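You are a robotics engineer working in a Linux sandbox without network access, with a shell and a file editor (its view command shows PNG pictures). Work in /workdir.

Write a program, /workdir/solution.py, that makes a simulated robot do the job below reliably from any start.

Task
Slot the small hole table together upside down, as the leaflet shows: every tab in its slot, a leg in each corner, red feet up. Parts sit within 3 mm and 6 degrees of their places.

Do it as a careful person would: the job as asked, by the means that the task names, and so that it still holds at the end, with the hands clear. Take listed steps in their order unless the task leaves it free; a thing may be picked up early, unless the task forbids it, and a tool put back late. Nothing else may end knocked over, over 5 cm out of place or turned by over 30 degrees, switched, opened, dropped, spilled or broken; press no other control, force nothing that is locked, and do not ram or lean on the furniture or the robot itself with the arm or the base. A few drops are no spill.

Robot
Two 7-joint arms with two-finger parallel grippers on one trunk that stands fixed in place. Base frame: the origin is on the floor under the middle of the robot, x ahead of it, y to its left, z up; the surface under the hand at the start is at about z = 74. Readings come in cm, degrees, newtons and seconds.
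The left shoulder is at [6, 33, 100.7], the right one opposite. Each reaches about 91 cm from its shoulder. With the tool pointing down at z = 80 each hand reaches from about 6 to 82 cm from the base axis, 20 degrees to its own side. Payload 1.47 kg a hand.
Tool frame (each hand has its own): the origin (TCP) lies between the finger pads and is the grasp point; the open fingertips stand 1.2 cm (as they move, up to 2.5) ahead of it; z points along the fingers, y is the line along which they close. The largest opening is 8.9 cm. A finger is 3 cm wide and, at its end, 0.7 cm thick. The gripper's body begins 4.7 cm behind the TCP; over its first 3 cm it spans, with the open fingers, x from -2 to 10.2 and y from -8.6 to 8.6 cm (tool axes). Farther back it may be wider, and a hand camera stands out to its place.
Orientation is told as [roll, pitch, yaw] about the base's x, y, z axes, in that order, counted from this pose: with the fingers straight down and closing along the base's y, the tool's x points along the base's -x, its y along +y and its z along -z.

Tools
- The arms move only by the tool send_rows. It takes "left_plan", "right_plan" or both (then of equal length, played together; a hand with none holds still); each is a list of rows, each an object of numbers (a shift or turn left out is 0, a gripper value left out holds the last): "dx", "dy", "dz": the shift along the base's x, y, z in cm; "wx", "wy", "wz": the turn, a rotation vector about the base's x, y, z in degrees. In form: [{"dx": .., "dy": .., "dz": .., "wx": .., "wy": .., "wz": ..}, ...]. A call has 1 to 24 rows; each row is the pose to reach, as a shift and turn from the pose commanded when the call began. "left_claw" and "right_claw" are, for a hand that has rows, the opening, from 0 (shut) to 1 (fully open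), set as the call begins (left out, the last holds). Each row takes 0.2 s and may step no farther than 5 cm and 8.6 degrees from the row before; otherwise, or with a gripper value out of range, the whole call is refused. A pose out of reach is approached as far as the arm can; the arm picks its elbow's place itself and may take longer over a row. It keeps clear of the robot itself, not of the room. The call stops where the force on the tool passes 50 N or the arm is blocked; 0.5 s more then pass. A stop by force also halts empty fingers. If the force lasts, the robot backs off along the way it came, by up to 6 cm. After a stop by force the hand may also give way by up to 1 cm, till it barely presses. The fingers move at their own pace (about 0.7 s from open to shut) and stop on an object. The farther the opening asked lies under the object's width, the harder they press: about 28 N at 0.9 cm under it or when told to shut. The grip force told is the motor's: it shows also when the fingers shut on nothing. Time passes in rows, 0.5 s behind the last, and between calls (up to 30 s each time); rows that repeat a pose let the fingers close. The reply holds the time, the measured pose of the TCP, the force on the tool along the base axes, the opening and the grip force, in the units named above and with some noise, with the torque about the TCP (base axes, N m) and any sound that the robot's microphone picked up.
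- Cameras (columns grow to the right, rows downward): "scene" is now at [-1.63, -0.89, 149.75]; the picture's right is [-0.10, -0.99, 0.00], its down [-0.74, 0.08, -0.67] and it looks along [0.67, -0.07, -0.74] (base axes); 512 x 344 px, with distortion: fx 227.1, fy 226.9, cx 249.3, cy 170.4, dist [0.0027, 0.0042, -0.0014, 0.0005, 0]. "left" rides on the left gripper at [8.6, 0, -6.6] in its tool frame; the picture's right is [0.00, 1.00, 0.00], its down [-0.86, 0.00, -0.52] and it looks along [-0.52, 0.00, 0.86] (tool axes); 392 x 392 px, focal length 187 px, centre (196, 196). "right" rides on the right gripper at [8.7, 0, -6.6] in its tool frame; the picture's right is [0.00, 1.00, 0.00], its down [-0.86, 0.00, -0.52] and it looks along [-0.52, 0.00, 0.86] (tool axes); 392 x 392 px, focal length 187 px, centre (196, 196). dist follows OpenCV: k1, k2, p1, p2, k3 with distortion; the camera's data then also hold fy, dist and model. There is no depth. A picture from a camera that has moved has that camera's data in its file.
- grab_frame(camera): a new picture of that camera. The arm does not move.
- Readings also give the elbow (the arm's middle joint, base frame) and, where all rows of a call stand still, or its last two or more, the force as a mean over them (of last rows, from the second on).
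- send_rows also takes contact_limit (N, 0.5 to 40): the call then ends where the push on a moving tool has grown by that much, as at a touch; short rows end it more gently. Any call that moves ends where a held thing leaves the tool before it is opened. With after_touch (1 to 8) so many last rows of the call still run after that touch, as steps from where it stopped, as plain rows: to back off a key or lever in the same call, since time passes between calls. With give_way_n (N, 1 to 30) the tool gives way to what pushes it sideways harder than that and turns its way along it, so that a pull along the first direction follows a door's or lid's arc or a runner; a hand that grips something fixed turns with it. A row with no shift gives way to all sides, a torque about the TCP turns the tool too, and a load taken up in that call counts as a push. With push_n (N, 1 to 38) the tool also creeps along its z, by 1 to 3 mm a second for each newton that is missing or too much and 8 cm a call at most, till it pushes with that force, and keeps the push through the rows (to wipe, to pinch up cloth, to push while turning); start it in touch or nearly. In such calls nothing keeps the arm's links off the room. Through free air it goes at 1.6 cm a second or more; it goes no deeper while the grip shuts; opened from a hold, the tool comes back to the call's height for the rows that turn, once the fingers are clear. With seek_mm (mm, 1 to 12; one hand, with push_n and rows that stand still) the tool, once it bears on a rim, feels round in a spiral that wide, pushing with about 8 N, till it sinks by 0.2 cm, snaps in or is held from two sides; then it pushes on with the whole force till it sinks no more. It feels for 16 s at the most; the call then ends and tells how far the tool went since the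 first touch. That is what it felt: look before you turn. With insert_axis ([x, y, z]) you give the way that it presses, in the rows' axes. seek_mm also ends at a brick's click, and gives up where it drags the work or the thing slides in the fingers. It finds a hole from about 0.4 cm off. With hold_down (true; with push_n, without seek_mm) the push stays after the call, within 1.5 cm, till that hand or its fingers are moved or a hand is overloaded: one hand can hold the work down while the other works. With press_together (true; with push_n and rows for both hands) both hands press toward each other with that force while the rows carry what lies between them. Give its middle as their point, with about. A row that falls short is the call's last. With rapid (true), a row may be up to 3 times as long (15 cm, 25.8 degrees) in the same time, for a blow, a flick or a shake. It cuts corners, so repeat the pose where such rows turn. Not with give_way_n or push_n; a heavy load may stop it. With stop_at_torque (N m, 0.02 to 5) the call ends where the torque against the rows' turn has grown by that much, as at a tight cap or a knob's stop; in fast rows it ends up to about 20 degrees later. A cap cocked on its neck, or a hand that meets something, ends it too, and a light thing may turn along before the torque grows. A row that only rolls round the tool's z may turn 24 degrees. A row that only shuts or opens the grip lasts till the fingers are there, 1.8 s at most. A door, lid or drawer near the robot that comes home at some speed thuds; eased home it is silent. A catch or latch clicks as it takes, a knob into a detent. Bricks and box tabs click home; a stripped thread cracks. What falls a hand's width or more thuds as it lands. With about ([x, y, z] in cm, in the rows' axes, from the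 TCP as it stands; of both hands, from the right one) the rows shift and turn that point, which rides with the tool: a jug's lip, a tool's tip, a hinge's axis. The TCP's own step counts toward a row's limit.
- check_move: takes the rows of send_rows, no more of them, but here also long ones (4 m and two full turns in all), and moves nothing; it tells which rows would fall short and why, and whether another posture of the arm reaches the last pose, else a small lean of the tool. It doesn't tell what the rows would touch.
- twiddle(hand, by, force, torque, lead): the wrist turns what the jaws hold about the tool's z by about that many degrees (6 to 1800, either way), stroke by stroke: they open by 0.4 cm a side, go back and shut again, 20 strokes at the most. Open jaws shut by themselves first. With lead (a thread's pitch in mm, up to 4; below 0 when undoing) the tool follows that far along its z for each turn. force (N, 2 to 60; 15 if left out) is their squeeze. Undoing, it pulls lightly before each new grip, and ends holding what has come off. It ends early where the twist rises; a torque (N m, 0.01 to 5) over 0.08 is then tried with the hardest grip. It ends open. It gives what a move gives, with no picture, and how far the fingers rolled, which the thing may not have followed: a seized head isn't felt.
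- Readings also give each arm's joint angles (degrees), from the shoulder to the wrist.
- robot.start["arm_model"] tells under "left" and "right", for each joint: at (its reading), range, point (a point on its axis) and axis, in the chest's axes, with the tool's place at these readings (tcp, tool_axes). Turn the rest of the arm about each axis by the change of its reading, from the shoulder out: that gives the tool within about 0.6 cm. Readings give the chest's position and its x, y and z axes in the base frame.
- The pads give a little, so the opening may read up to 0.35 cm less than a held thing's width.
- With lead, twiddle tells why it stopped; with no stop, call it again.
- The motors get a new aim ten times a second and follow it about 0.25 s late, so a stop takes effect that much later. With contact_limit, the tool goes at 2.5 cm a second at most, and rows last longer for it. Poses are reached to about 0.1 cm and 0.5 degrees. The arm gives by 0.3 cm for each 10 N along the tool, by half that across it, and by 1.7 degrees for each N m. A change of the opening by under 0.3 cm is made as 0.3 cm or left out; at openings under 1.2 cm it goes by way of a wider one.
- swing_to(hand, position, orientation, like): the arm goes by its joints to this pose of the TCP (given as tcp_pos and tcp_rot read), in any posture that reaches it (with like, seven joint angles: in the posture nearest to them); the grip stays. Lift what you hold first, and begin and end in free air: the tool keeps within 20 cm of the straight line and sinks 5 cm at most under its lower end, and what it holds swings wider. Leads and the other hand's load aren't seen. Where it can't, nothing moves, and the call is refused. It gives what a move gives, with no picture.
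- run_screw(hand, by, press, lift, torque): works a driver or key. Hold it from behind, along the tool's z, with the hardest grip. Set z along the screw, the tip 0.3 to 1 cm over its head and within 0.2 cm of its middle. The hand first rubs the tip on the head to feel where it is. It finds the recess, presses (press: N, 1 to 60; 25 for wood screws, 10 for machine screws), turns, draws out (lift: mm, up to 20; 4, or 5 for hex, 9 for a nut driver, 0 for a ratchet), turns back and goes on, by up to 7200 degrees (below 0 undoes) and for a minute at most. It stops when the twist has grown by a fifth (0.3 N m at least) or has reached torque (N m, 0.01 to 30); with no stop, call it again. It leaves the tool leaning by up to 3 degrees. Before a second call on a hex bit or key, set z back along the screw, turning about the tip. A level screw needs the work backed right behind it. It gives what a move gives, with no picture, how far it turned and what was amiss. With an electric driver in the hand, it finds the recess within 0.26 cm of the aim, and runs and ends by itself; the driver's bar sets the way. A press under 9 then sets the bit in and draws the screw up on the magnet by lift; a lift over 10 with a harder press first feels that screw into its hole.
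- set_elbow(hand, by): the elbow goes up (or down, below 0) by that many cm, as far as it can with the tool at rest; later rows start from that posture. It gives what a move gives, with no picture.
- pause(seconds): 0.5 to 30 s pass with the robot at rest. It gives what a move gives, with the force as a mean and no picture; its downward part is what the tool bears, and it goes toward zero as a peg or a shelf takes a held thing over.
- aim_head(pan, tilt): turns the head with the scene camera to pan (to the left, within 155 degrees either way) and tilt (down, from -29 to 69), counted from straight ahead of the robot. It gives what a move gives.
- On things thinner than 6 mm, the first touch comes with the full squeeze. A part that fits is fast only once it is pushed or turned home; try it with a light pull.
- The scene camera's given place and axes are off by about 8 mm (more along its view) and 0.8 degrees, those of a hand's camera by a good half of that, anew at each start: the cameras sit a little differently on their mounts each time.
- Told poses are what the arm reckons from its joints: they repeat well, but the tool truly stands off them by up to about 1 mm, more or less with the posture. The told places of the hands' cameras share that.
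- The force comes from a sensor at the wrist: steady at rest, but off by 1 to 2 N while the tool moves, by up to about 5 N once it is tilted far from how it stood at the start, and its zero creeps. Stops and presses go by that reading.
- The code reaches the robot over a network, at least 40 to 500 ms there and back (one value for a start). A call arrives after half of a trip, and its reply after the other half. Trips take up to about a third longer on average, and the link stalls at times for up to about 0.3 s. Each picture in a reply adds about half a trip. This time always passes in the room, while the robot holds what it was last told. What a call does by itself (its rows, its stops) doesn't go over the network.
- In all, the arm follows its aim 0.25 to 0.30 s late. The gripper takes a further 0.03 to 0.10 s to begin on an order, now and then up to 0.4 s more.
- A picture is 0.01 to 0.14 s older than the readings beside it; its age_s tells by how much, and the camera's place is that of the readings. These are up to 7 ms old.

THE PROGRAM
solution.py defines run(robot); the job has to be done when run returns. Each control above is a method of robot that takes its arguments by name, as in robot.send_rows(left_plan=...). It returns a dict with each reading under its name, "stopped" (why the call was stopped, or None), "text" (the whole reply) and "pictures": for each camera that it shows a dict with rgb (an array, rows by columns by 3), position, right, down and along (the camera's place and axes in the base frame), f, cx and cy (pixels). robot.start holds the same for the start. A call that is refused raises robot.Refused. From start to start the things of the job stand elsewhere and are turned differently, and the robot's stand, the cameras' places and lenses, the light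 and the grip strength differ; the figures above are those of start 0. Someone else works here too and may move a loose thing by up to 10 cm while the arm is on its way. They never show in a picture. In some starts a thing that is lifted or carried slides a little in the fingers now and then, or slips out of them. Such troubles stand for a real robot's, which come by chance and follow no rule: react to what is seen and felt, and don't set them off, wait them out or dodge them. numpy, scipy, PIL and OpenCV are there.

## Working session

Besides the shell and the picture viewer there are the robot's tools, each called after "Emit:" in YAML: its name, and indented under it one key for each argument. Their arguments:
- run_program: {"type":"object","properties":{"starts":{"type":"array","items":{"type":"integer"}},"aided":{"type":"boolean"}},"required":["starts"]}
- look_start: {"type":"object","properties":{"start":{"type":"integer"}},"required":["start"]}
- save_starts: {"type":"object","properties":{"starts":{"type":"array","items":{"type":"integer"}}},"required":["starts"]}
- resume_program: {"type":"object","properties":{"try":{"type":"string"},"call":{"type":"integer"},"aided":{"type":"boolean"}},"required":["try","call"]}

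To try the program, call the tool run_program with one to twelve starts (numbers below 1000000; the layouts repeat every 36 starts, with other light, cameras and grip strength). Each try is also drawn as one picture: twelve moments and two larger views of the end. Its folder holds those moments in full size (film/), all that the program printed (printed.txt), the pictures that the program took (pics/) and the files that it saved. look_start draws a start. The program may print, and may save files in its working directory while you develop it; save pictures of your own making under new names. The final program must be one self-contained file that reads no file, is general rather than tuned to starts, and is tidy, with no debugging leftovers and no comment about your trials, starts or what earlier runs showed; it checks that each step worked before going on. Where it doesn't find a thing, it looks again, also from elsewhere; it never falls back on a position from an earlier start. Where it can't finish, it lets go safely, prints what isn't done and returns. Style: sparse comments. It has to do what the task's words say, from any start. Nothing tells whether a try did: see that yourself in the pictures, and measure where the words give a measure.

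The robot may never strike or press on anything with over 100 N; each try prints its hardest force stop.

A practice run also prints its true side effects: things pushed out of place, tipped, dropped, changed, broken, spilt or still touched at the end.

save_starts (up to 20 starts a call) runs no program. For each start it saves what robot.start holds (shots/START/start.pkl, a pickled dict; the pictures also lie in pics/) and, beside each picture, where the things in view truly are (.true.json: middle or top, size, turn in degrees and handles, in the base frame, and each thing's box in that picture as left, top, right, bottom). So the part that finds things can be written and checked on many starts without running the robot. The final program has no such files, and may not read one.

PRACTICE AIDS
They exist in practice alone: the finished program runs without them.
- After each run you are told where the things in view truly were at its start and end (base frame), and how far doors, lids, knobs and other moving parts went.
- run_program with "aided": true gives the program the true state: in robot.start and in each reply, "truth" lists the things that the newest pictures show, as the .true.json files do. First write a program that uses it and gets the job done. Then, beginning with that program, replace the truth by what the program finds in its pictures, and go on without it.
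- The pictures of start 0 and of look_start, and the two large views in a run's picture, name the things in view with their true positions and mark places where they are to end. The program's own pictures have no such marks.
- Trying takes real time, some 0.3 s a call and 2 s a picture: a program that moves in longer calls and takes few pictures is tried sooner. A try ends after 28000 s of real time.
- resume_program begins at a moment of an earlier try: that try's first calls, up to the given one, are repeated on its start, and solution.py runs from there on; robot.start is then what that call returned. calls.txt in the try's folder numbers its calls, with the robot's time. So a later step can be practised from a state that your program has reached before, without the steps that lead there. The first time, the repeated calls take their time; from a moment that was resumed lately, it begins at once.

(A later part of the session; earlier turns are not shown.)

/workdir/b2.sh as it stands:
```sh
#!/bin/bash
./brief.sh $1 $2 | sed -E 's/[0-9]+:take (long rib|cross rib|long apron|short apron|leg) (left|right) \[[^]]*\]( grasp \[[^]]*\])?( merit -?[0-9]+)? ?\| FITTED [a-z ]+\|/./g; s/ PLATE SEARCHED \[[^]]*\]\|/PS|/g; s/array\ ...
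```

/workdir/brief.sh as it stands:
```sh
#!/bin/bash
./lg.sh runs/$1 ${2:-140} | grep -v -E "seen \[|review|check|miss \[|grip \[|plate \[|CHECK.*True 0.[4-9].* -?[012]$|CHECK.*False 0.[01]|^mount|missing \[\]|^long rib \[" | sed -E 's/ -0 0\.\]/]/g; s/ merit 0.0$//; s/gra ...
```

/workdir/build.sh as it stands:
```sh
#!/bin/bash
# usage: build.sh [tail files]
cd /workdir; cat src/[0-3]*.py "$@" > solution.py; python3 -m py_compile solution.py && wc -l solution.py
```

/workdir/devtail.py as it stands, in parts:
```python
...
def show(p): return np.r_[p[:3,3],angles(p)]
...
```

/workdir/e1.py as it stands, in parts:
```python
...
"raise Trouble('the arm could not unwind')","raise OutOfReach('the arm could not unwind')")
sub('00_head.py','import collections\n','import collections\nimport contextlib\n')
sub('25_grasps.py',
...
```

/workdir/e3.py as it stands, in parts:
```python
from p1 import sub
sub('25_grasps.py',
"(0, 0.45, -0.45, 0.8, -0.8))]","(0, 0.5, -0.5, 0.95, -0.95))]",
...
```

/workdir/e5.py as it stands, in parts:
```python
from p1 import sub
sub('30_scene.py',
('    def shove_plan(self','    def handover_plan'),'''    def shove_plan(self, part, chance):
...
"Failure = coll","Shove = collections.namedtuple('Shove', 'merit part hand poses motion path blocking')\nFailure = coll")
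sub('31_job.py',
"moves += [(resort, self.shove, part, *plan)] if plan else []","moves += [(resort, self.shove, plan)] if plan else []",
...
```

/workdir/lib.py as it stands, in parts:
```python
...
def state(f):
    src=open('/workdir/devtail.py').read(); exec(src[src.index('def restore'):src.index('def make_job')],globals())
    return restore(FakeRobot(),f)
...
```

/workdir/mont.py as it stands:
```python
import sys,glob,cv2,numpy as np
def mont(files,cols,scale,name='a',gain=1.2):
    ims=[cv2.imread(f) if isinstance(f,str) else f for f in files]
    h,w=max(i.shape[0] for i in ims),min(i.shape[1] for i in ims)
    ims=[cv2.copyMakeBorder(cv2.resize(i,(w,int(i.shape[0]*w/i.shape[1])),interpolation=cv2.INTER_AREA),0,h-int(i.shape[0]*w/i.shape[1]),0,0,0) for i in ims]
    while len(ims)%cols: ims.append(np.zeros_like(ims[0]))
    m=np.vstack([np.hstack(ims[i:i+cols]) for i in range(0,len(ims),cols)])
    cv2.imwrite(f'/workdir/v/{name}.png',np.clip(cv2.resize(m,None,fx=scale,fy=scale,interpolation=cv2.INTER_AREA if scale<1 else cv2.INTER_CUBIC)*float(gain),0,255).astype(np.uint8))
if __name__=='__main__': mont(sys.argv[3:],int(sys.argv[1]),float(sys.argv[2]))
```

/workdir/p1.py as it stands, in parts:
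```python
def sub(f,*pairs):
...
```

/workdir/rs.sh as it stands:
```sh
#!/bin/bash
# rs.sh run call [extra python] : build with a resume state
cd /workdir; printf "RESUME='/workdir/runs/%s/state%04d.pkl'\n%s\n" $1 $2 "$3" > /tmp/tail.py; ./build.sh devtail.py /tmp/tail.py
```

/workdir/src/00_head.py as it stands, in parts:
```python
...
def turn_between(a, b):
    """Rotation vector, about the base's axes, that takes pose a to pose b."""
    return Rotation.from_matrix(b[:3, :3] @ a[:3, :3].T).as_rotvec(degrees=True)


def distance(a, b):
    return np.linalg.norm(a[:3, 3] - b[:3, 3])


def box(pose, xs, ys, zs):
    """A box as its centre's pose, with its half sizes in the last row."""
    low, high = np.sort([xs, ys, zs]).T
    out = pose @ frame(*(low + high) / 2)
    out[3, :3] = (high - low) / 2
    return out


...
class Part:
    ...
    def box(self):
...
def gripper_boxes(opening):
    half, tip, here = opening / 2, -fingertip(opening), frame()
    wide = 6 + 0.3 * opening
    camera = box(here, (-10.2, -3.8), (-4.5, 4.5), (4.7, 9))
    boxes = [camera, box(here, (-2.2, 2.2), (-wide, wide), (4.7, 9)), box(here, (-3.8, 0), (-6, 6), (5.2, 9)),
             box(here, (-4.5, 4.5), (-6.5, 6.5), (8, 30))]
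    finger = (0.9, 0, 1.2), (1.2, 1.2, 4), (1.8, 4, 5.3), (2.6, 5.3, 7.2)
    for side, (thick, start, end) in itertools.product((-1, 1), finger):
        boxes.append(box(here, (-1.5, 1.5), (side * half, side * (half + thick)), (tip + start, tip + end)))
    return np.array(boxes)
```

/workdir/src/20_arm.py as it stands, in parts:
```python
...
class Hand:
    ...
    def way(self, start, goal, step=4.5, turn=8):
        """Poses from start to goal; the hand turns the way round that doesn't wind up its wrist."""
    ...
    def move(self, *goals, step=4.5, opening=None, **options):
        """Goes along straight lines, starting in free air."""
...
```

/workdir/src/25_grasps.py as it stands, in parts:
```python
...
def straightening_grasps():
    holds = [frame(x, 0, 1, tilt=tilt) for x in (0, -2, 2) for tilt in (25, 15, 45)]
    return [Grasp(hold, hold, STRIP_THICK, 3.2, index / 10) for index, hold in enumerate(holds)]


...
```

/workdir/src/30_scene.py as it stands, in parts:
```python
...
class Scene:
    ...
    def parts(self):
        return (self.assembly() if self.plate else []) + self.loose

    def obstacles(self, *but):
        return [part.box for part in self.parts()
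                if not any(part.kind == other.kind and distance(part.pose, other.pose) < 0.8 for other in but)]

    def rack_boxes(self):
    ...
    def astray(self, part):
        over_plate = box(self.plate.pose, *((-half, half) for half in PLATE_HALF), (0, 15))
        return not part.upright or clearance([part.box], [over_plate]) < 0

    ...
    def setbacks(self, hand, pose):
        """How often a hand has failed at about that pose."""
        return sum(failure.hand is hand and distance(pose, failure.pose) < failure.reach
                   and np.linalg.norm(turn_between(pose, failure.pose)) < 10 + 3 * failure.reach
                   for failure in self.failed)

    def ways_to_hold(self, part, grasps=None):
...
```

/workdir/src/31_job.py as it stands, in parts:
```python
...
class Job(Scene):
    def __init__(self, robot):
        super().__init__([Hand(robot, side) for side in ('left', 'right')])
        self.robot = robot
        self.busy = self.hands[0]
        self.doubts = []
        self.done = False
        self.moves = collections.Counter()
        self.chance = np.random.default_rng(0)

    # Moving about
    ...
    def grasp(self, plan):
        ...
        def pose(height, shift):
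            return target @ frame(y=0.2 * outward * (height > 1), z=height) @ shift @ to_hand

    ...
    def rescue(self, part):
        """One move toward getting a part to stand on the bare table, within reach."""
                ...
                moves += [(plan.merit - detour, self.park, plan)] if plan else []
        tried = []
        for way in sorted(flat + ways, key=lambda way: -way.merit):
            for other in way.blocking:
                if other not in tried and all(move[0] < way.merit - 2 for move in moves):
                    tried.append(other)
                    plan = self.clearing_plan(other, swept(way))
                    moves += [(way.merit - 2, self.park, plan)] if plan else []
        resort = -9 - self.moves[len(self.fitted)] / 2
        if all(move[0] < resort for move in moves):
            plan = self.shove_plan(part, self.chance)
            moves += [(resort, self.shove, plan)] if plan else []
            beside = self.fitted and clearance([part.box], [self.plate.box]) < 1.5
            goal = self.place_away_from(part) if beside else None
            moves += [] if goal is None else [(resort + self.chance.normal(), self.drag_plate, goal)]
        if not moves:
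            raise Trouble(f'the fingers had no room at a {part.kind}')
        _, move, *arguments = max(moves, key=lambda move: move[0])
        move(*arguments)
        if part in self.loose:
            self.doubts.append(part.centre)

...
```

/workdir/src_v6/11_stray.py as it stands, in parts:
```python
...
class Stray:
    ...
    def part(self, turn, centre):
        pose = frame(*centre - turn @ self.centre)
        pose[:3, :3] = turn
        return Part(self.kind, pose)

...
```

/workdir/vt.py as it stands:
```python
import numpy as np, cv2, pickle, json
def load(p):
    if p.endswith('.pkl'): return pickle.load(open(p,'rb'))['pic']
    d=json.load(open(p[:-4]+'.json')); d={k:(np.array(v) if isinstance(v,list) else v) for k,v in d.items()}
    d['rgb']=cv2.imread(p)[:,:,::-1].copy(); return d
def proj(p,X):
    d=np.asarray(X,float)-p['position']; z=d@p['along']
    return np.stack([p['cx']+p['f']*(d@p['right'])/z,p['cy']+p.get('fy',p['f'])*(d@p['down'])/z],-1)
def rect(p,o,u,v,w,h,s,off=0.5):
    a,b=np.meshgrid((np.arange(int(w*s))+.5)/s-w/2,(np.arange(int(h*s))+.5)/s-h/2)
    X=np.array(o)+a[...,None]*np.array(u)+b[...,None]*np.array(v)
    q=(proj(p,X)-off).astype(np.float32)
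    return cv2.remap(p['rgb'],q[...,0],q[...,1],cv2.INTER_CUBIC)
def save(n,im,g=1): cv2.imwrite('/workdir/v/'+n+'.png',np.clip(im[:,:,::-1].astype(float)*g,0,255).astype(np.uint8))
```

```bash
cd /workdir && ./b2.sh 040_start1011 | cut -c1-3000; echo; tail -60 runs/040_start1011/log.txt | cut -c1-200; ls runs/040_start1011/pics | tail -5; cat pic.sh
```

```text
...160:park at [69 -32 85 135]|take leg right [59 -29 84 134] |..260:take long apron left [62 29 79 -179] |TROUBLE a long apron slipped out of the fingers| FOUND None| FOUND None| FOUND None| FOUND None| FOUND None| FOUND None| FOUND None| FOUND ('long apron', [79, 7, 74, 97 , -0, 157])|362:RESCUE long apron [79 7 74 97 -0 157]|park at [44 31 74 -90 -0 135.]|take long apron left [79 7 74 97 -0 157] grasp [0 -0 -5 0 -0 180.] merit -3|TROUBLE the long apron was no longer there| FOUND None| FOUND None| FOUND None|PS| FOUND None| FOUND ('long apron', [61, 11, 78, -179, 0, -9])|423:RESCUE long apron [61 11 78 -179 0 -9]|park at [47 31 79 90]|take long apron left [61 11 78 -179 0 -9] merit -0|TROUBLE the fingers missed the long apron|450:RESCUE long apron [61 11 78 -179 0 -9]|park at [47 31 79 90]|take long apron left [61 11 78 -179 0 -9] grasp [0 0 -0 0] merit -0|TROUBLE the fingers missed the long apron|475:RESCUE long apron [61 11 78 -179 0 -8]|park at [47 31 79 90]|take long apron left [61 11 78 -179 0 -8] grasp [-1 0 -0 0 25 0.] merit -1|TROUBLE the fingers missed the long apron|502:RESCUE long apron [61 11 79 -179 0 -9]|park at [47 31 79 90]|take long apron left [61 11 79 -179 0 -9] grasp [-1 0 -0 0] merit -1|TROUBLE the fingers missed the long apron| FOUND None| FOUND None| FOUND ('long apron', [61, 11, 79, -179, -0, -8])|549:RESCUE long apron [61 11 79 -179 -0 -8]|park at [47 31 79 90]|take long apron left [61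 11 79 -179 -0 -8] grasp [0 0 -0 0 45 0.] merit -1| UNWIND left [37 25 -91 86 -154 -93 148]|GAVE UP dev: repeated the fingers missed the long apron|

   check cross rib True 0.73 0
   check long apron True 0.53 1
   review long apron [ 0.02 -0.03 -0.01 -0.04 -0.    0.  ] 0.59 529
== call 475
RESCUE long apron [  61.41   11.71   78.98 -179.73    0.06   -8.84]
park at [47.92 31.85 79.   90.   -0.    0.  ]
take long apron left [  61.41   11.71   78.98 -179.73    0.06   -8.84] grasp [-1.5  0.  -0.6  0.  25.   0. ] merit -1.0
   seen [-0.02  0.04  0.    0.02 -0.   -0.26] 0.75 123
   seen [-0.01 -0.03  0.   -0.1  -0.    0.  ] 0.66 52
   seen [ 0.02 -0.01 -0.    0.11 -0.    0.  ] 0.79 42
   gripped 5.0 [ 62.85  11.35  78.38 176.2   25.1   -9.4 ] F [ 0.9 -4.8  0.5] T [-0.32 -0.05  0.31] w 1.2 
   gripped 4.5 [ 62.87  11.31  78.36 176.3   25.1   -9.6 ] F [ 0.7 -4.2 -0.1] T [-0.28  0.04  0.21] w 1.2 
TROUBLE the fingers missed the long apron
   plate [61.12  1.86 74.61  0.18] 0.83 3068
   check long rib True 0.69 0
   check long rib True 0.73 0
   check cross rib True 0.75 0
   check cross rib True 0.73 0
   check long apron True 0.5 0
   review long apron [ 0.02 -0.03  0.02 -0.08 -0.    0.  ] 0.56 501
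== call 502
RESCUE long apron [  61.4    11.74   79.   -179.78    0.05   -9.1 ]
park at [47.92 31.85 79.   90.   -0.    0.  ]
take long apron left [  61.4    11.74   79.   -179.78    0.05   -9.1 ] grasp [-1.5  0.  -0.6  0.  -0.   0. ] merit -1.1
   seen [ 0.01 -0.01 -0.    0.02 -0.    1.1 ] 0.71 137
   seen [-0.   -0.01 -0.    0.06 -0.    0.  ] 0.63 52
   seen [-0.02  0.03  0.   -0.   -0.    0.  ] 0.54 44
   gripped 4.5 [  62.86   11.41   78.47 -179.9     0.2    -7.7 ] F [ 0.8 -4.3  0.3] T [-0.24 -0.05  0.08] w 1.17 
   gripped 2.5 [  62.92   11.39   78.48 -179.9     0.3    -7.9 ] F [ 0.5 -2.3  0.4] T [-0.22 -0.04  0.06] w 1.17 
TROUBLE the fingers missed the long apron
   plate [61.13  1.84 74.57  0.21] 0.81 2994
   check long rib True 0.69 0
   check long rib True 0.73 0
   check cross rib True 0.74 0
   check cross rib True 0.74 0
   check long apron True 0.51 0
   review long apron [ 0.02 -0.01 -0.02  0.03 -0.    0.  ] 0.54 478
   FOUND None
   plate [61.12  1.81 74.59  0.2 ] 0.78 2592
   check long rib True 0.71 0
   check long rib True 0.72 0
   check cross rib True 0.75 0
   check cross rib True 0.77 0
   check long apron True 0.54 0
   CHECK long apron False 0.03 -6
   FOUND None
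   plate [61.15  1.88 74.64  0.19] 0.69 1804
   FOUND ('long apron', array([  61.39,   11.81,   79.11, -179.79,   -0.04,   -8.05]), 0.76, 0.16)
== call 549
RESCUE long apron [  61.39   11.81   79.11 -179.79   -0.04   -8.05]
park at [47.92 31.85 79.   90.   -0.    0.  ]
take long apron left [  61.39   11.81   79.11 -179.79   -0.04   -8.05] grasp [ 0.   0.  -0.6  0.  45.   0. ] merit -1.7
   UNWIND left [  37.8   25.3  -91.3   86.  -154.3  -93.8  148.2]
   seen [  0.05   0.15  -0.    -0.23  -0.   -10.15] 0.51 57
   seen [-0.   -0.04  0.    0.2  -0.    0.  ] 0.73 49
   seen [ 0.   -0.31 -0.    0.01 -0.    0.  ] 0.56 31
   seen [-0.   -0.02 -0.   -0.03 -0.    0.  ] 0.56 31
   gripped 4.5 [ 61.33  11.22  78.72 164.5   43.2  -22.2 ] F [  0.6 -10.5  -0.6] T [-0.97  0.    0.21] w 1.56 
   gripped 2.5 [ 61.34  11.21  78.7  164.9   43.1  -22.4 ] F [ 0.6 -8.6  0.3] T [-0.98  0.08  0.21] w 1.56 
GAVE UP dev: repeated the fingers missed the long apron
610_left.png
613_left.json
613_left.png
616_left.json
616_left.png
#!/bin/bash
# pic.sh run fromcall tocall : pictures taken in that range of calls
ls runs/$1/pics | grep png | grep -v '^000' | sort -n > /tmp/pics.txt
awk -v a=$2 -v b=$3 -v r=$1 'NR==FNR{p[NR]=$1; next} /grab_frame/{n++; if($1>=a&&$1<=b) printf "runs/%s/pics/%s ", r, p[n]}' /tmp/pics.txt runs/$1/calls.txt; echo
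```

```bash
cd /workdir && ./b2.sh 040_start1025 | cut -c1-3000; echo; grep -n -B3 -A3 "SHORT" runs/040_start1025/log.txt | cut -c1-260; ./b2.sh 040_start1020 | cut -c1-1500;  ./b2.sh 040_start1016 | cut -c1-1500
```

```text
.83:drag to [59 12 74 178]|take long rib left [67 5 79 178] | dragged [60 7 78 177 25 -0] T [-0 -0 -0] w 0 |PS|..184:park at [49 -25 85 135]|take leg right [63 -24 85 131] |...318:take short apron right [66 -18 79 179] |PS| FITTED short apron|.....524: CHECK long apron True 0 -9|535:STRAIGHTEN long apron 10| SHORT of [61 2 80 177 25 0.] joints [-92 -62 113 103 70 39 -10] at [61 2 80 177 24 0.] T [0 0 -|TROUBLE the hand could not get to where it was going| CHECK long apron True 0 -9|552:STRAIGHTEN long apron 10|PS| SHORT of [61 2 80 177 25 0.] joints [-12 65 69 93 -90 65 84] at [61 2 80 177 24 -0] T [0 0 0|TROUBLE the hand could not get to where it was going| CHECK long apron True 0 -9|571:STRAIGHTEN long apron 10| SHORT of [61 2 80 177 25 0.] joints [-108 -44 136 106 38 22 6] at [61 2 80 177 24 0.] T [0 0 0] w 3.|TROUBLE the hand could not get to where it was going| CHECK long apron True 0 -9|589:STRAIGHTEN long apron 10|613:DONE|

338-== call 535
339-STRAIGHTEN long apron 10
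340-   plate [ 62.12  11.87  74.68 177.25] 0.75 522
341:   SHORT of [ 61.66   2.36  80.1  177.25  25.     0.  ] joints [-92.6 -62.7 113.2 103.5  70.6  39.2 -10.2] at [ 61.64   2.37  80.5  177.3   24.5    0.  ] F [-1.8  0.7  5.5] T [ 0.07  0.28 -0.03] w 3.24 
342-TROUBLE the hand could not get to where it was going
343-   plate [ 62.13  11.86  74.68 177.28] 0.7 3319
344-   check long rib True 0.71 0
--
357-STRAIGHTEN long apron 10
358-   plate [ 62.1   11.84  74.6  177.55] 0.42 316
359-   PLATE SEARCHED [ 62.13  12.14  74.69 177.54  -0.     0.  ]
360:   SHORT of [ 61.72   2.63  80.1  177.54  25.     0.  ] joints [-12.3  65.2  69.4  93.7 -90.8  65.   84.7] at [ 61.77   2.75  80.48 177.6   24.4   -0.4 ] F [-0.7 -1.7  6.6] T [0.2  0.54 0.12] w 3.2 
361-TROUBLE the hand could not get to where it was going
362-   plate [ 62.14  11.88  74.67 177.32] 0.74 3536
363-   check long rib True 0.71 0
--
375-== call 571
376-STRAIGHTEN long apron 10
377-   plate [ 62.15  11.95  74.68 177.32] 0.7 501
378:   SHORT of [ 61.71   2.44  80.1  177.32  25.     0.  ] joints [-108.   -44.   136.   106.8   38.    22.3    6.2] at [ 61.81   2.47  80.5  177.3   24.5    0.  ] F [-2.8  0.5  8.3] T [0.15 0.46 0.01] w 3.17 
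379-TROUBLE the hand could not get to where it was going
380-   plate [ 62.14  11.94  74.69 177.43] 0.74 3542
381-   check long rib True 0.71 0
.....240:take long apron left [62 29 79 -179] grasp [0 0 -0 0 35 0.] merit -3| RETRY| FITTED long apron|.350:park at [45 -29 85 90]|take leg right [58 -30 85 105] |...469:take leg left [49 4 85 75] | RETRY|PS| PLATE SEARCHED None| FITTED leg|.566: CHECK short apron True 0 -9|577:STRAIGHTEN short apron 4|601:DONE|
.85:drag to [59 -2 74 173]|take long rib left [65 -4 79 173] | dragged [59 -7 78 173 25 -0] T [0 -0 -0] w 0 |PS|...........517:DONE|
```

```bash
cd /workdir && python3 mont.py 4 1 $(./pic.sh 040_start1011 423 475 | cut -d' ' -f1-12) && grep -n "" runs/040_start1011/log.txt | sed -n '/== call 423/,/== call 475/p' | cut -c1-220
```

```text
240:== call 423
241:RESCUE long apron [  61.48   11.71   78.98 -179.71    0.06   -9.48]
242:park at [47.92 31.85 79.   90.   -0.    0.  ]
243:take long apron left [  61.48   11.71   78.98 -179.71    0.06   -9.48] grasp [ 0.   0.  -0.6  0.  25.   0. ] merit -0.3
244:   seen [-0.04  0.04  0.   -0.   -0.   -0.15] 0.73 130
245:   seen [ 0.01 -0.04  0.   -0.04 -0.    0.  ] 0.71 58
246:   seen [ 0.02 -0.06 -0.    0.09 -0.    0.  ] 0.73 43
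247:   gripped 5.1 [ 61.36  11.33  78.46 176.4   24.9   -9.7 ] F [ 0.1 -5.4 -0.3] T [-0.3  -0.09  0.26] w 1.2 
248:   gripped 3.8 [ 61.45  11.33  78.48 176.5   25.    -9.8 ] F [ 0.3 -4.2  0.2] T [-0.31  0.04  0.08] w 1.2 
249:TROUBLE the fingers missed the long apron
250:   plate [61.13  1.82 74.58  0.22] 0.8 3023
251:   check long rib True 0.7 0
252:   check long rib True 0.75 0
253:   check cross rib True 0.73 0
254:   check cross rib True 0.75 0
255:   check long apron True 0.51 1
256:   review long apron [ 0.04  0.12  0.01 -0.1  -0.    0.  ] 0.6 541
257:== call 450
258:RESCUE long apron [  61.44   11.66   78.98 -179.76    0.05   -9.63]
259:park at [47.92 31.85 79.   90.   -0.    0.  ]
260:take long apron left [  61.44   11.66   78.98 -179.76    0.05   -9.63] grasp [ 0.   0.  -0.6  0.  -0.   0. ] merit -0.6
261:   seen [ 0.   -0.03  0.    0.06 -0.    0.8 ] 0.73 143
262:   seen [ 0.01 -0.    0.   -0.05 -0.    0.  ] 0.65 53
263:   seen [-0.    0.01 -0.    0.07 -0.    0.  ] 0.71 53
264:   gripped 4.5 [  61.35   11.4    78.46 -179.8     0.3    -8.4 ] F [ 1.1 -4.2  0.2] T [-0.27  0.03 -0.01] w 1.17 
265:   gripped 2.7 [  61.4    11.36   78.42 -179.7     0.4    -8.6 ] F [ 0.6 -2.4  0.4] T [-0.18 -0.08 -0.13] w 1.17 
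266:TROUBLE the fingers missed the long apron
267:   plate [61.12  1.85 74.57  0.26] 0.84 3159
268:   check long rib True 0.7 0
269:   check long rib True 0.75 0
270:   check cross rib True 0.73 0
271:   check cross rib True 0.73 0
272:   check long apron True 0.53 1
273:   review long apron [ 0.02 -0.03 -0.01 -0.04 -0.    0.  ] 0.59 529
274:== call 475
```

View /workdir/v/a.png

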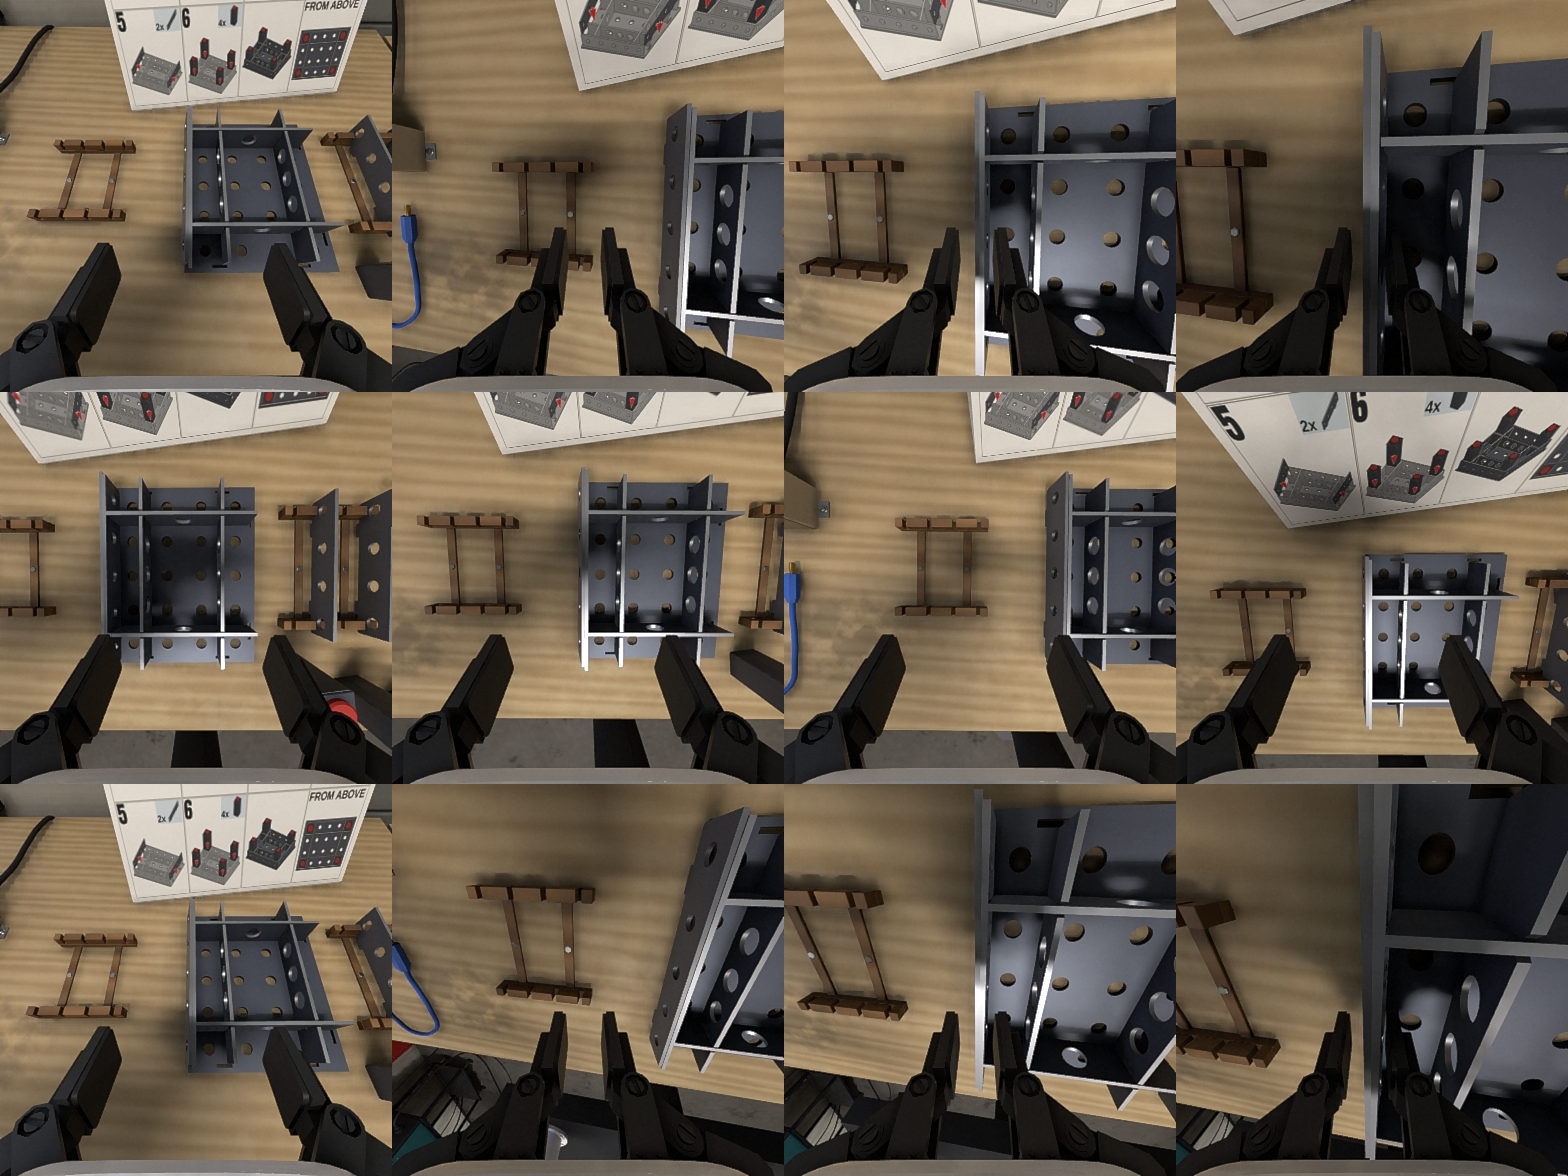

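```bash
cd /workdir && rm -rf src_v7 && cp -r src src_v7 && cat > /tmp/e.py <<'EOF'
from p1 import sub
sub('30_scene.py', '''        return [part.box for part in self.parts()
                if not any(part.kind == other.kind and distance(part.pose, other.pose) < 0.8 for other in but)]
''', '''        parts = self.parts()
        for other in but:
            same = [part for part in parts if part.kind == other.kind and distance(part.pose, other.pose) < 0.8]
            if same:
                parts.remove(min(same, key=lambda part: distance(part.pose, other.pose)))
        return [part.box for part in parts]
''',
'''        """How often a hand has failed at about that pose."""
        return sum(failure.hand is hand and distance(pose, failure.pose) < failure.reach
                   and np.linalg.norm(turn_between(pose, failure.pose)) < 10 + 3 * failure.reach
                   for failure in self.failed)
''', '''        """How often a hand has failed at about that pose; the nearer, the more it counts."""
        gaps = [max(distance(pose, other) / reach, np.linalg.norm(turn_between(pose, other)) / (10 + 3 * reach))
                for who, other, reach in self.failed if who is hand]
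        return sum(1.6 - gap for gap in gaps if gap < 1)
''')
sub('25_grasps.py', 'for x in (0, -2, 2) for tilt in (25, 15, 45)]', 'for x in (0, -2, 2) for tilt in (15, 25, 45)]')
sub('00_head.py', 'box(here, (-4.5, 4.5), (-6.5, 6.5), (8, 30))', 'box(here, (-4.5, 4.8), (-6.5, 6.5), (7.6, 30))')
sub('31_job.py', '''        resort = -9 - self.moves[len(self.fitted)] / 2
''', '''        resort = 3 * self.misses - 9 - self.moves[len(self.fitted)] / 2
''', '''        move(*arguments)
        if part in self.loose:
''', '''        self.misses += 1
        move(*arguments)
        self.misses = 0
        if part in self.loose:
''', '''        self.moves = collections.Counter()
''', '''        self.moves = collections.Counter()
        self.misses = 0
''')
EOF
python3 /tmp/e.py && grep -n "obstacles(" src/*.py | cut -c1-170; cat t24.py | head -120
```

```text
src/30_scene.py:33:    def obstacles(self, *but):
src/30_scene.py:66:        self.room = self.area.bare_table(views, self.obstacles() + self.rack_boxes())
src/30_scene.py:92:                or meets(self.obstacles(part, *movable, *fallen) + self.furniture[1:], 0.2)):
src/30_scene.py:189:        others = self.obstacles(part) + self.furniture[1:] + list(keep_clear)
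src/30_scene.py:240:        others = self.obstacles(part, *legs) + self.furniture[1:]
src/30_scene.py:285:        obstacles, best = self.obstacles(way.part) + self.furniture, None
src/31_job.py:45:        return self.obstacles() + [TABLE_TOP] + [b for other in self.hands if other is not hand for b in other.boxes()]
src/31_job.py:64:        for obstacles in (self.around(hand), self.obstacles() + [TABLE_TOP]):
src/31_job.py:222:                seen = refit(part, views, self.obstacles(part), spread)
src/31_job.py:238:            found = [part for part in found if clearance([part.box], self.walls + self.obstacles()) > -1.5]
src/31_job.py:260:            seen = (booked or sought) and presence(part, views, self.obstacles(part))
src/31_job.py:301:        seen = refit(Part(part.kind, pose), [view], self.obstacles(part), spread)
src/31_job.py:549:        if clearance([part.box], self.obstacles(part)) < -1.5:
from lib import *
import lib
src=open('drop.py').read(); exec(src[src.index('def points'):src.index("if __name__")])
lib.log=lambda *a: None
D=[d for f in sys.argv[1].split(',') for d in pk(f'drops{f}.pkl')]
idx=[int(a) for a in sys.argv[2:]] or range(len(D))
for i in idx:
    f,kind,p0,pose=D[i]; J=state(f); J.loose=[p for p in J.loose if distance(p.pose,p0)>.1]; part=Part(kind,pose); J.loose.append(part)
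    for h in J.hands: h.held=None
    steps=[]; t=time.time(); end=[]
    def redrop():
        J.loose.remove(part); part.pose=fall(part,statics(J),np.zeros(3),np.zeros(3)); J.loose.append(part)
    def park(plan):
        own=plan.part is part
        steps.append(('stand' if plan.end[2,2]>.9 else 'lay')+'(%.0f)'%plan.merit if own else 'room:%s(%.0f)'%(plan.part.kind.replace(' ',''),plan.merit))
        plan.part.pose=plan.end
        if not own and plan.part.kind!='leg' or own and not part.upright and np.abs(part.pose[2,:3]).max()<.97: redrop()
    def hand_over(way,offer): steps.append('hand(%.0f)'%way.merit); end.append('ok')
    def shove(plan):
        p,hand,poses,shift=plan.part,plan.hand,plan.poses,plan.motion; pose=poses[0]
        if plan.blocking: return J.clear_away(plan.blocking[0],plan.path)
        J.failed.append(Failure(hand,pose,1.3)); slant=np.abs(p.pose[2,:3]).max()<.97
        steps.append('%s%.0f'%('SLANTSHOVE' if slant else 'shove',len(poses)/2-1)); p.pose=shift@p.pose; redrop()
    def drag(goal): steps.append('DRAG'); J.plate=Part('plate',goal); redrop()
    J.drag_plate=drag
    J.park,J.hand_over,J.shove=park,hand_over,shove
    J.fit_part=lambda seat,plan: end.append('ok')
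    for k in range(8):
        J.moves[len(J.fitted)]+=1
        try:
            if J.astray(part): J.rescue(part)
            else:
                J.loose=[p for p in J.loose]; pairs=J.pairing([J.ways_to_hold(part)],J.open_seats(kind),J.plate.pose)[1]
                if pairs[0][1]: end.append('ok')
                else: J.rescue(part)
        except Trouble as e: steps.append('T:'+str(e)); end.append('STUCK')
        if part not in J.loose: end.append('overlap')
        if end: break
    print(i,(end or ['LONG'])[0],kind,show(pose).round(0),*steps,'%.0fs'%(time.time()-t),flush=True)
```

```bash
cd /workdir && ./build.sh devtail.py && cat lib.py | head -60 && cat > t26.py <<'EOF'
from lib import *
import lib
J=state('runs/040_start1011/state0423.pkl')
part=[p for p in J.loose if J.astray(p)][0]
print(show(part.pose))
def park(plan): print('park',plan.part.kind,show(plan.end),plan.merit,show(plan.grasp.pose))
def hand_over(way,offer): print('hand',way.merit,show(way.grasp.pose))
def shove(plan): print('shove',plan.hand.side,show(plan.poses[0]),show(plan.poses[-1]),plan.merit,len(plan.blocking))
def drag(goal): print('drag',show(goal))
J.park,J.hand_over,J.shove,J.drag_plate=park,hand_over,shove,drag
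for k in range(4):
    J.moves[len(J.fitted)]+=1; t=time.time()
    J.rescue(part); print(time.time()-t)
EOF
python3 t26.py
```

```text
2208 solution.py
import glob,json,pickle,time,os,sys
for f in sorted(glob.glob('/workdir/src/[0-3]*.py')): exec(compile(open(f).read(),f,'exec'))
np.set_printoptions(precision=2,suppress=True,linewidth=200)
from vt import load,save
CAM=frame(-8.6,0,6.6)@np.array([[0,.856,.517,0],[1,0,0,0],[0,.517,-.856,0],[0,0,0,1]])
def handview(f,mount=None,opening=8.9):
    v=View(load(f),mount)
    if 'scene' not in f: v.blockers=list(carried(v.told@inverse(CAM),gripper_boxes(opening)))[1:]
    return v
def draw(view,parts,blockers=(),k=2,gain=1.3):
    im=cv2.resize(np.clip(view.rgb*gain,0,255).astype(np.uint8),None,fx=k,fy=k,interpolation=cv2.INTER_CUBIC)
    for p in parts:
        s=Sight(view,p,[b for b in blockers if not np.allclose(b,p.box)]); t=inverse(view.pose)@p.pose; s.locate(t,1.5)
        px=view.pixels(apply(t,s.edges[:,:3])); ok=s.found.copy(); ok[s.found]=np.abs(s.misses(t))<.6
        for q,o in zip(px,ok): cv2.circle(im,tuple(int(round(((c+.5)*k-.5)*4)) for c in q),3,(0,255,0) if o else (255,0,255),-1,cv2.LINE_AA,2)
    return im
def show(p): return np.r_[p[:3,3],angles(p)]
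def unslim(d):
    v=View.__new__(View); v.__dict__.update(d); v.rgb=v.rgb.astype(np.float32); v.directions=directions(v.rgb); return v
def pk(f): return pickle.load(open(f,'rb'))
def log(*a): print(*a)
def keep(*a): pass
def slim(v): return None
class FakeRobot:
    def __init__(s,n=0): s.start=pk(f'/workdir/shots/{n}/start.pkl')
def layout(n):
    th={}
    for c in ['scene','left','right']:
        for t in json.load(open(f'/workdir/shots/{n}/pics/000_{c}.true.json'))['things']: th[(t['name'],tuple(t['centre']))]=t
    J=Job(FakeRobot(n))
    for (nm,c),t in th.items():
        if 'hole plate' in nm: J.plate=Part('plate',frame(c[0],c[1],74.6,t['yaw']))
        elif 'tube leg' in nm: J.loose.append(Part('leg',frame(c[0],c[1],85,t['yaw'])))
        elif nm in STRIPS: J.loose.append(Part(nm,frame(c[0],c[1],79.4,t['yaw']))); J.slots.append(J.loose[-1])
    rx=J.slots[0].pose[0,3]; yc=min(p.pose[1,3] for p in J.slots if p.kind=='long apron')-17.4
    J.area=Area.around(J.plate.pose,50,.5); P=J.area.points
    J.room=np.clip(np.minimum(np.minimum(P[...,0]-(rx-25),rx+18-P[...,0]),np.minimum(P[...,1]-(yc-45),yc+36-P[...,1])),0,99)
    J.furniture=[TABLE_TOP]+J.rack_boxes()
    return J
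def stash(*a): pass
def checkpoint(*a): pass

def state(f):
    src=open('/workdir/devtail.py').read(); exec(src[src.index('def restore'):src.index('def make_job')],globals())
    return restore(FakeRobot(),f)
def topmap(J,marks=(),k=7):
    im=np.clip(J.room*20,0,160).astype(np.uint8); im=cv2.resize(im,None,fx=k*J.area.cell,fy=k*J.area.cell,interpolation=cv2.INTER_NEAREST); im=np.dstack([im]*3)
    o=J.area.points[0,0]
    def poly(b,c):
        pts=np.array([b[:3,3]+b[:3,:3]@(np.array(s)*b[3,:3]) for s in itertools.product((-1,1),repeat=3)])[:,:2]
        cv2.polylines(im,[cv2.convexHull(np.rint((pts-o)*k).astype(np.int32))],True,c,1)
    for b in J.furniture[1:]: poly(b,(255,255,0))
    for b in J.obstacles(): poly(b,(0,255,0))
    for b in marks: poly(b,(255,0,0))
    return np.ascontiguousarray(im.transpose(1,0,2)[::-1,::-1])
[  61.48   11.71   78.98 -179.71    0.06   -9.48]
RESCUE long apron [  61.48   11.71   78.98 -179.71    0.06   -9.48]
drag [59.63 -0.75 74.6   0.26 -0.    0.  ]
0.8261914253234863
RESCUE long apron [  61.48   11.71   78.98 -179.71    0.06   -9.48]
drag [59.63 -0.75 74.6   0.26 -0.    0.  ]
0.8292636871337891
RESCUE long apron [  61.48   11.71   78.98 -179.71    0.06   -9.48]
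drag [59.63 -0.75 74.6   0.26 -0.    0.  ]
0.8262250423431396
RESCUE long apron [  61.48   11.71   78.98 -179.71    0.06   -9.48]
drag [59.63 -0.75 74.6   0.26 -0.    0.  ]
0.8327951431274414
```

```bash
cd /workdir && ./rs.sh 040_start1011 423 "STOP=6"
```

```text
2210 solution.py
```

Emit:
resume_program:
  try: "040_start1011"
  call: 423

```text
start 1011: the program ran to its end; ended at 992 s after 182 calls; force stops 0; side effects: none; picture: runs/041_start1011/film.png
truly, at the start (base frame, cm): slotted hole plate middle [61.8, 2.0, 74.3], turned -178.0 degrees; long rib middle [62.0, 32.6, 76.9], turned 0.0 degrees; long apron middle [62.0, 29.2, 76.9], turned 0.0 degrees; long rib middle [62.0, 25.8, 76.9], turned 0.0 degrees; long apron middle [62.0, 22.4, 76.9], turned 0.0 degrees; cross rib middle [62.0, -13.4, 76.9], turned 0.0 degrees; short apron middle [62.0, -16.8, 76.9], turned 0.0 degrees; cross rib middle [62.0, -20.2, 76.9], turned 0.0 degrees; short apron middle [62.0, -23.6, 76.9], turned 0.0 degrees; square tube leg middle [59.9, -29.2, 79.5], turned 135.0 degrees; square tube leg middle [41.7, -29.6, 79.5], turned 104.0 degrees; square tube leg middle [47.3, -13.4, 79.5], turned 7.0 degrees; square tube leg middle [43.9, -22.8, 79.5], turned 7.0 degrees; pipe flange middle [60.4, -52.0, 74.9], turned -90.0 degrees; stop peg middle [68.6, -52.5, 77.5], turned -90.0 degrees; knurled nut middle [52.6, -53.0, 74.8], turned -90.0 degrees
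truly, at the end (base frame, cm): slotted hole plate middle [60.4, 0.3, 74.3], turned -179.0 degrees; long rib middle [60.5, -4.7, 76.6], turned 1.0 degrees; long apron middle [60.6, -9.3, 76.6], turned 1.0 degrees; long rib middle [60.2, 5.3, 76.6], turned 1.0 degrees; long apron middle [60.2, 9.8, 76.6], turned 1.0 degrees; cross rib middle [67.8, 0.4, 76.6], turned -89.0 degrees; short apron middle [62.0, -16.8, 76.9], turned 0.0 degrees; cross rib middle [52.9, 0.1, 76.6], turned 91.0 degrees; short apron middle [62.0, -23.6, 76.9], turned 0.0 degrees; square tube leg middle [69.8, -31.9, 79.5], turned 135.0 degrees; square tube leg middle [41.7, -29.6, 79.5], turned 104.0 degrees; square tube leg middle [48.0, 21.8, 79.5], turned 45.0 degrees; square tube leg middle [43.9, -22.8, 79.5], turned 7.0 degrees; blue hose middle [48.5, 54.5, 74.5]; knurled nut middle [52.6, -53.0, 74.8], turned -90.0 degrees; knurled nut middle [52.6, -60.0, 74.8], turned -90.0 degrees
Not done: 2 x short apron, 4 x leg (dev: stop).
```

```bash
cd /workdir && cat runs/041_start1011/log.txt | grep -v "^      \[" | cut -c1-200 | head -120
```

```text
== call 423
RESCUE long apron [  61.48   11.71   78.98 -179.71    0.06   -9.48]
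drag to [59.63 -0.75 74.6   0.26]
park at [ 47.92  21.85  85.   135.    -0.     0.  ]
take leg left [ 47.4  -13.51  84.88  97.64  -0.     0.  ] grasp [ 0.   0.  -1.4  0.  15.   0. ] merit 0.0
   seen [ 0.12  0.02  0.   -0.63 -0.    0.  ] 0.65 47
   seen [-0.03 -0.01  0.01  0.16 -0.    0.  ] 0.75 54
   gripped 0.2 [ 47.3  -13.35  83.53  97.2   15.1    0.1 ] F [-0.5  0.2  1.2] T [ 0.05 -0.04  0.05] w 4.0 
   gripped 0.2 [ 47.3  -13.35  83.53  97.2   15.1    0.1 ] F [-0.5  0.2  1.2] T [ 0.05 -0.04  0.05] w 4.0 
   down [ 47.95  21.81  83.57 135.2   15.4   -0.1 ] F [-0.4  0.  -1.5] T [ 0.03 -0.02  0.04] w 4.0 stopped in row 6 (left hand): the force on the tool changed by as much as was asked; the commanded po
   plate [61.14  1.81 74.58  0.22] 0.86 3152
   check long rib True 0.73 0
   check long rib True 0.76 0
   check cross rib True 0.74 0
   check cross rib True 0.73 0
   check long apron True 0.66 1
   review long apron [-0.01  0.03  0.   -0.03 -0.    0.  ] 0.76 498
   review leg [-0.23 -0.1  -0.05  0.56 -0.    0.  ] 0.86 186
== call 451
RESCUE long apron [  61.49   11.68   78.98 -179.74    0.06   -9.48]
drag to [59.64 -0.79 74.6   0.22]
take long rib left [  61.12    6.81   79.1  -179.78   -0.      0.  ] grasp [ 0.   0.  -0.6  0.  25.   0. ] merit 0.0
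   seen [-0.   -0.01  0.    0.01 -0.   -0.19] 0.9 119
   seen [ 0.01 -0.02  0.    0.01 -0.    0.  ] 1.0 74
   seen [ 0.02 -0.   -0.   -0.02 -0.    0.  ] 0.93 51
   gripped -0.6 [  61.09    6.8    78.55 -179.9    25.1    -0.1 ] F [-0.8  0.7  2.1] T [ 0.    0.22 -0.01] w 0.39 
   gripped -0.6 [  61.09    6.8    78.55 -179.9    25.1    -0.1 ] F [-0.8  0.7  2.1] T [ 0.    0.22 -0.01] w 0.39 
   dragged [  60.23    5.19   78.48 -179.3    25.7    -0.7 ] F [4.3 7.6 3.4] T [ 0.15 -0.1   0.19] w 0.39 
   plate [60.43  0.28 74.59  1.3 ] 0.86 3902
   check long rib True 0.72 0
   check long rib True 0.72 0
   check cross rib True 0.7 0
   check cross rib True 0.68 0
   check long apron True 0.77 0
   review short apron [-0.07  0.19  0.02  0.22 -0.    0.  ] 0.88 510
   review long apron [-0.01  0.62  0.03  0.76 -0.    0.  ] 0.25 188
   FOUND ('long apron', array([61.5 , 10.11, 74.89,  1.33,  0.03, 82.53]), 0.89, 0.42)
   plate [60.43  0.28 74.57  1.3 ] 0.84 3321
   check long rib True 0.72 0
   check long rib True 0.77 0
   check cross rib True 0.7 0
   check cross rib True 0.7 0
   check long apron True 0.64 0
   review leg [ 0.04  0.02 -0.02 -0.04 -0.    0.  ] 0.86 189
   review long apron [ 0.01 -0.03  0.    0.03 -0.02  0.35] 0.9 606
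== call 491
RESCUE long apron [61.51 10.11 74.86  1.31  0.   82.88]
SHOVE left [47.55 12.27 76.59 91.31 -0.    0.  ] [51.05 12.35 76.59 91.31 -0.    0.  ]
   down [47.43 12.3  76.41 91.4   0.    0.3 ] F [-0.5  0.2  1.5] T [-0.04 -0.05  0.04] w 0.0 stopped in row 10 (left hand): the force on the tool changed by as much as was asked; the commanded pose no
   shoved [51.02 12.36 76.54 91.5   0.1  -0.2 ] F [-0.5  0.   1. ] T [-0.04 -0.06  0.04] w 0.0 
   UNWIND left [  36.3   21.1  -84.7   85.  -158.7  -92.7  152.9]
   plate [60.44  0.25 74.6   1.26] 0.84 3187
   check long rib True 0.73 0
   check long rib True 0.78 0
   check cross rib True 0.68 0
   check cross rib True 0.72 0
   check long apron True 0.68 0
   review leg [-0.01  0.01 -0.01  0.74 -0.    0.  ] 0.87 169
   review long apron [-0.45  0.05 -0.23 -0.04 -0.12 -0.51] 0.95 648
== call 510
RESCUE long apron [64.05 10.4  74.88  1.19  0.03 82.37]
SHOVE left [  76.      8.99   77.   -178.81   25.      0.  ] [  75.88   12.53   77.   -171.59   25.      0.  ]
   down [  76.05    9.07   76.79 -179.1    24.8    -0.1 ] F [-0.4  0.1  1.9] T [-0.03  0.04  0.  ] w 0.0 stopped in row 11 (left hand): the force on the tool changed by as much as was asked; the comma
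   shoved [  75.88   12.58   76.97 -171.7    25.1     0.2 ] F [-0.1  0.1  1.4] T [-0.04  0.07  0.01] w 0.0 
   plate [60.45  0.27 74.58  1.29] 0.85 3176
   check long rib True 0.74 0
   check long rib True 0.79 0
   check cross rib True 0.7 0
   check cross rib True 0.7 0
   check long apron True 0.63 0
   review leg [ 0.01 -0.03  0.02 -0.56 -0.    0.  ] 0.88 211
   review long apron [ 0.33 -0.5   0.09 -0.24 -0.78  4.77] 0.25 150
   FOUND ('long apron', array([  64.05,   12.54,   74.24, -176.61,    0.  ,  -90.  ]), 0.95, 1.25)
== call 529
RESCUE long apron [  64.05   12.54   74.24 -176.61    0.    -90.  ]
SHOVE left [  76.03   11.84   77.   -176.61   25.      0.  ] [  75.92   13.86   77.   -172.99   25.      0.  ]
   down [  75.94   11.78   76.82 -176.5    25.2     0.  ] F [-0.1  0.   2.1] T [0.01 0.07 0.02] w 0.0 stopped in row 11 (left hand): the force on the tool changed by as much as was asked; the commande
   shoved [  75.98   13.9    76.96 -173.     25.2     0.1 ] F [-0.3  0.   1.3] T [-0.02  0.05  0.01] w 0.0 
   plate [60.46  0.27 74.6   1.32] 0.87 3029
   check long rib True 0.79 0
   check long rib True 0.79 0
   check cross rib True 0.69 0
   check cross rib True 0.72 0
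   check long apron True 0.63 0
   review leg [-0.   -0.02 -0.01 -0.3  -0.    0.  ] 0.86 207
   review long apron [-0.11 -0.    0.17  0.02  0.22 -0.25] 0.95 536
== call 547
RESCUE long apron [  64.11   13.15   74.24 -173.22    0.02  -90.25]
hand over at [  52.    0.   86. -165.    0.  -45.]
take long apron left [  64.11   13.15   74.24 -173.22    0.02  -90.25] grasp [ 0.   -2.48 -2.25  0.   -0.   90.  ] merit -0.1
   seen [ 0.05  0.04  0.01  0.09 -0.04  0.15] 0.91 129
   seen [-0.02  0.02  0.02 -0.06 -0.01  0.08] 0.9 120
   gripped -0.5 [  63.86   15.36   76.34 -173.2     0.1     0.  ] F [-1.4  0.4  4.1] T [-0.02 -0.01 -0.07] w 4.47 
   gripped -0.5 [  63.86   15.36   76.34 -173.2     0.1     0.  ] F [-1.4  0.4  4.1] T [-0.02 -0.01 -0.07] w 4.47 
   grip [-0.    0.06  0.01 -0.01 -0.01  0.13] 0.89 110
take long apron right [  52.     -0.09   85.93 -164.84    0.15  -45.17] grasp [ 4.5  0.  -0.6  0.  30.   0. ] merit -0.5
   seen [ 0.    0.08  0.07 -0.11  0.16  0.03] 0.72 59
   seen [-0.    0.    0.09  0.01  0.07  0.06] 0.72 42
   gripped 0.1 [ 47.52  -0.97  85.51 172.4   20.7  -49.5 ] F [ 0.5 -0.5 -0.1] T [0.08 0.02 0.07] w 0.39 
   gripped 0.1 [ 47.52  -0.97  85.51 172.4   20.7  -49.5 ] F [ 0.5 -0.5 -0.1] T [0.08 0.02 0.07] w 0.39 
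   grip [-0.    0.01 -0.    0.17 -0.   -0.  ] 0.88 37
   plate [60.46  0.14 74.51  1.08] 0.92 765
   miss [-0.04 -0.12  0.1   0.24  0.14  0.26]
   down [  56.13   -8.32   83.48 -178.7    30.3     0.3 ] F [ 0.2 -0.5 -2.4] T [0.12 0.05 0.09] w 0.39 stopped in row 24 (right hand): the force on the tool changed by as much as was asked; the comman
   SAG 0.06
   grip [-0.    0.01 -0.    0.15 -0.   -0.  ] 0.93 39
   plate [60.43  0.13 74.5   1.11] 0.91 557
   miss [-0.03 -0.04 -0.07  0.37  0.04  0.26]
   FITTED long apron
   plate [60.42  0.14 74.47  1.19] 0.89 840
   CHECK long apron True 0.66 0
GAVE UP dev: stop
```

```bash
cd /workdir && ./build.sh devtail.py && tail -3 solution.py && grep -c RESUME= solution.py
```

```text
2208 solution.py
            raise
    job.step=guarded
    return job
1
```

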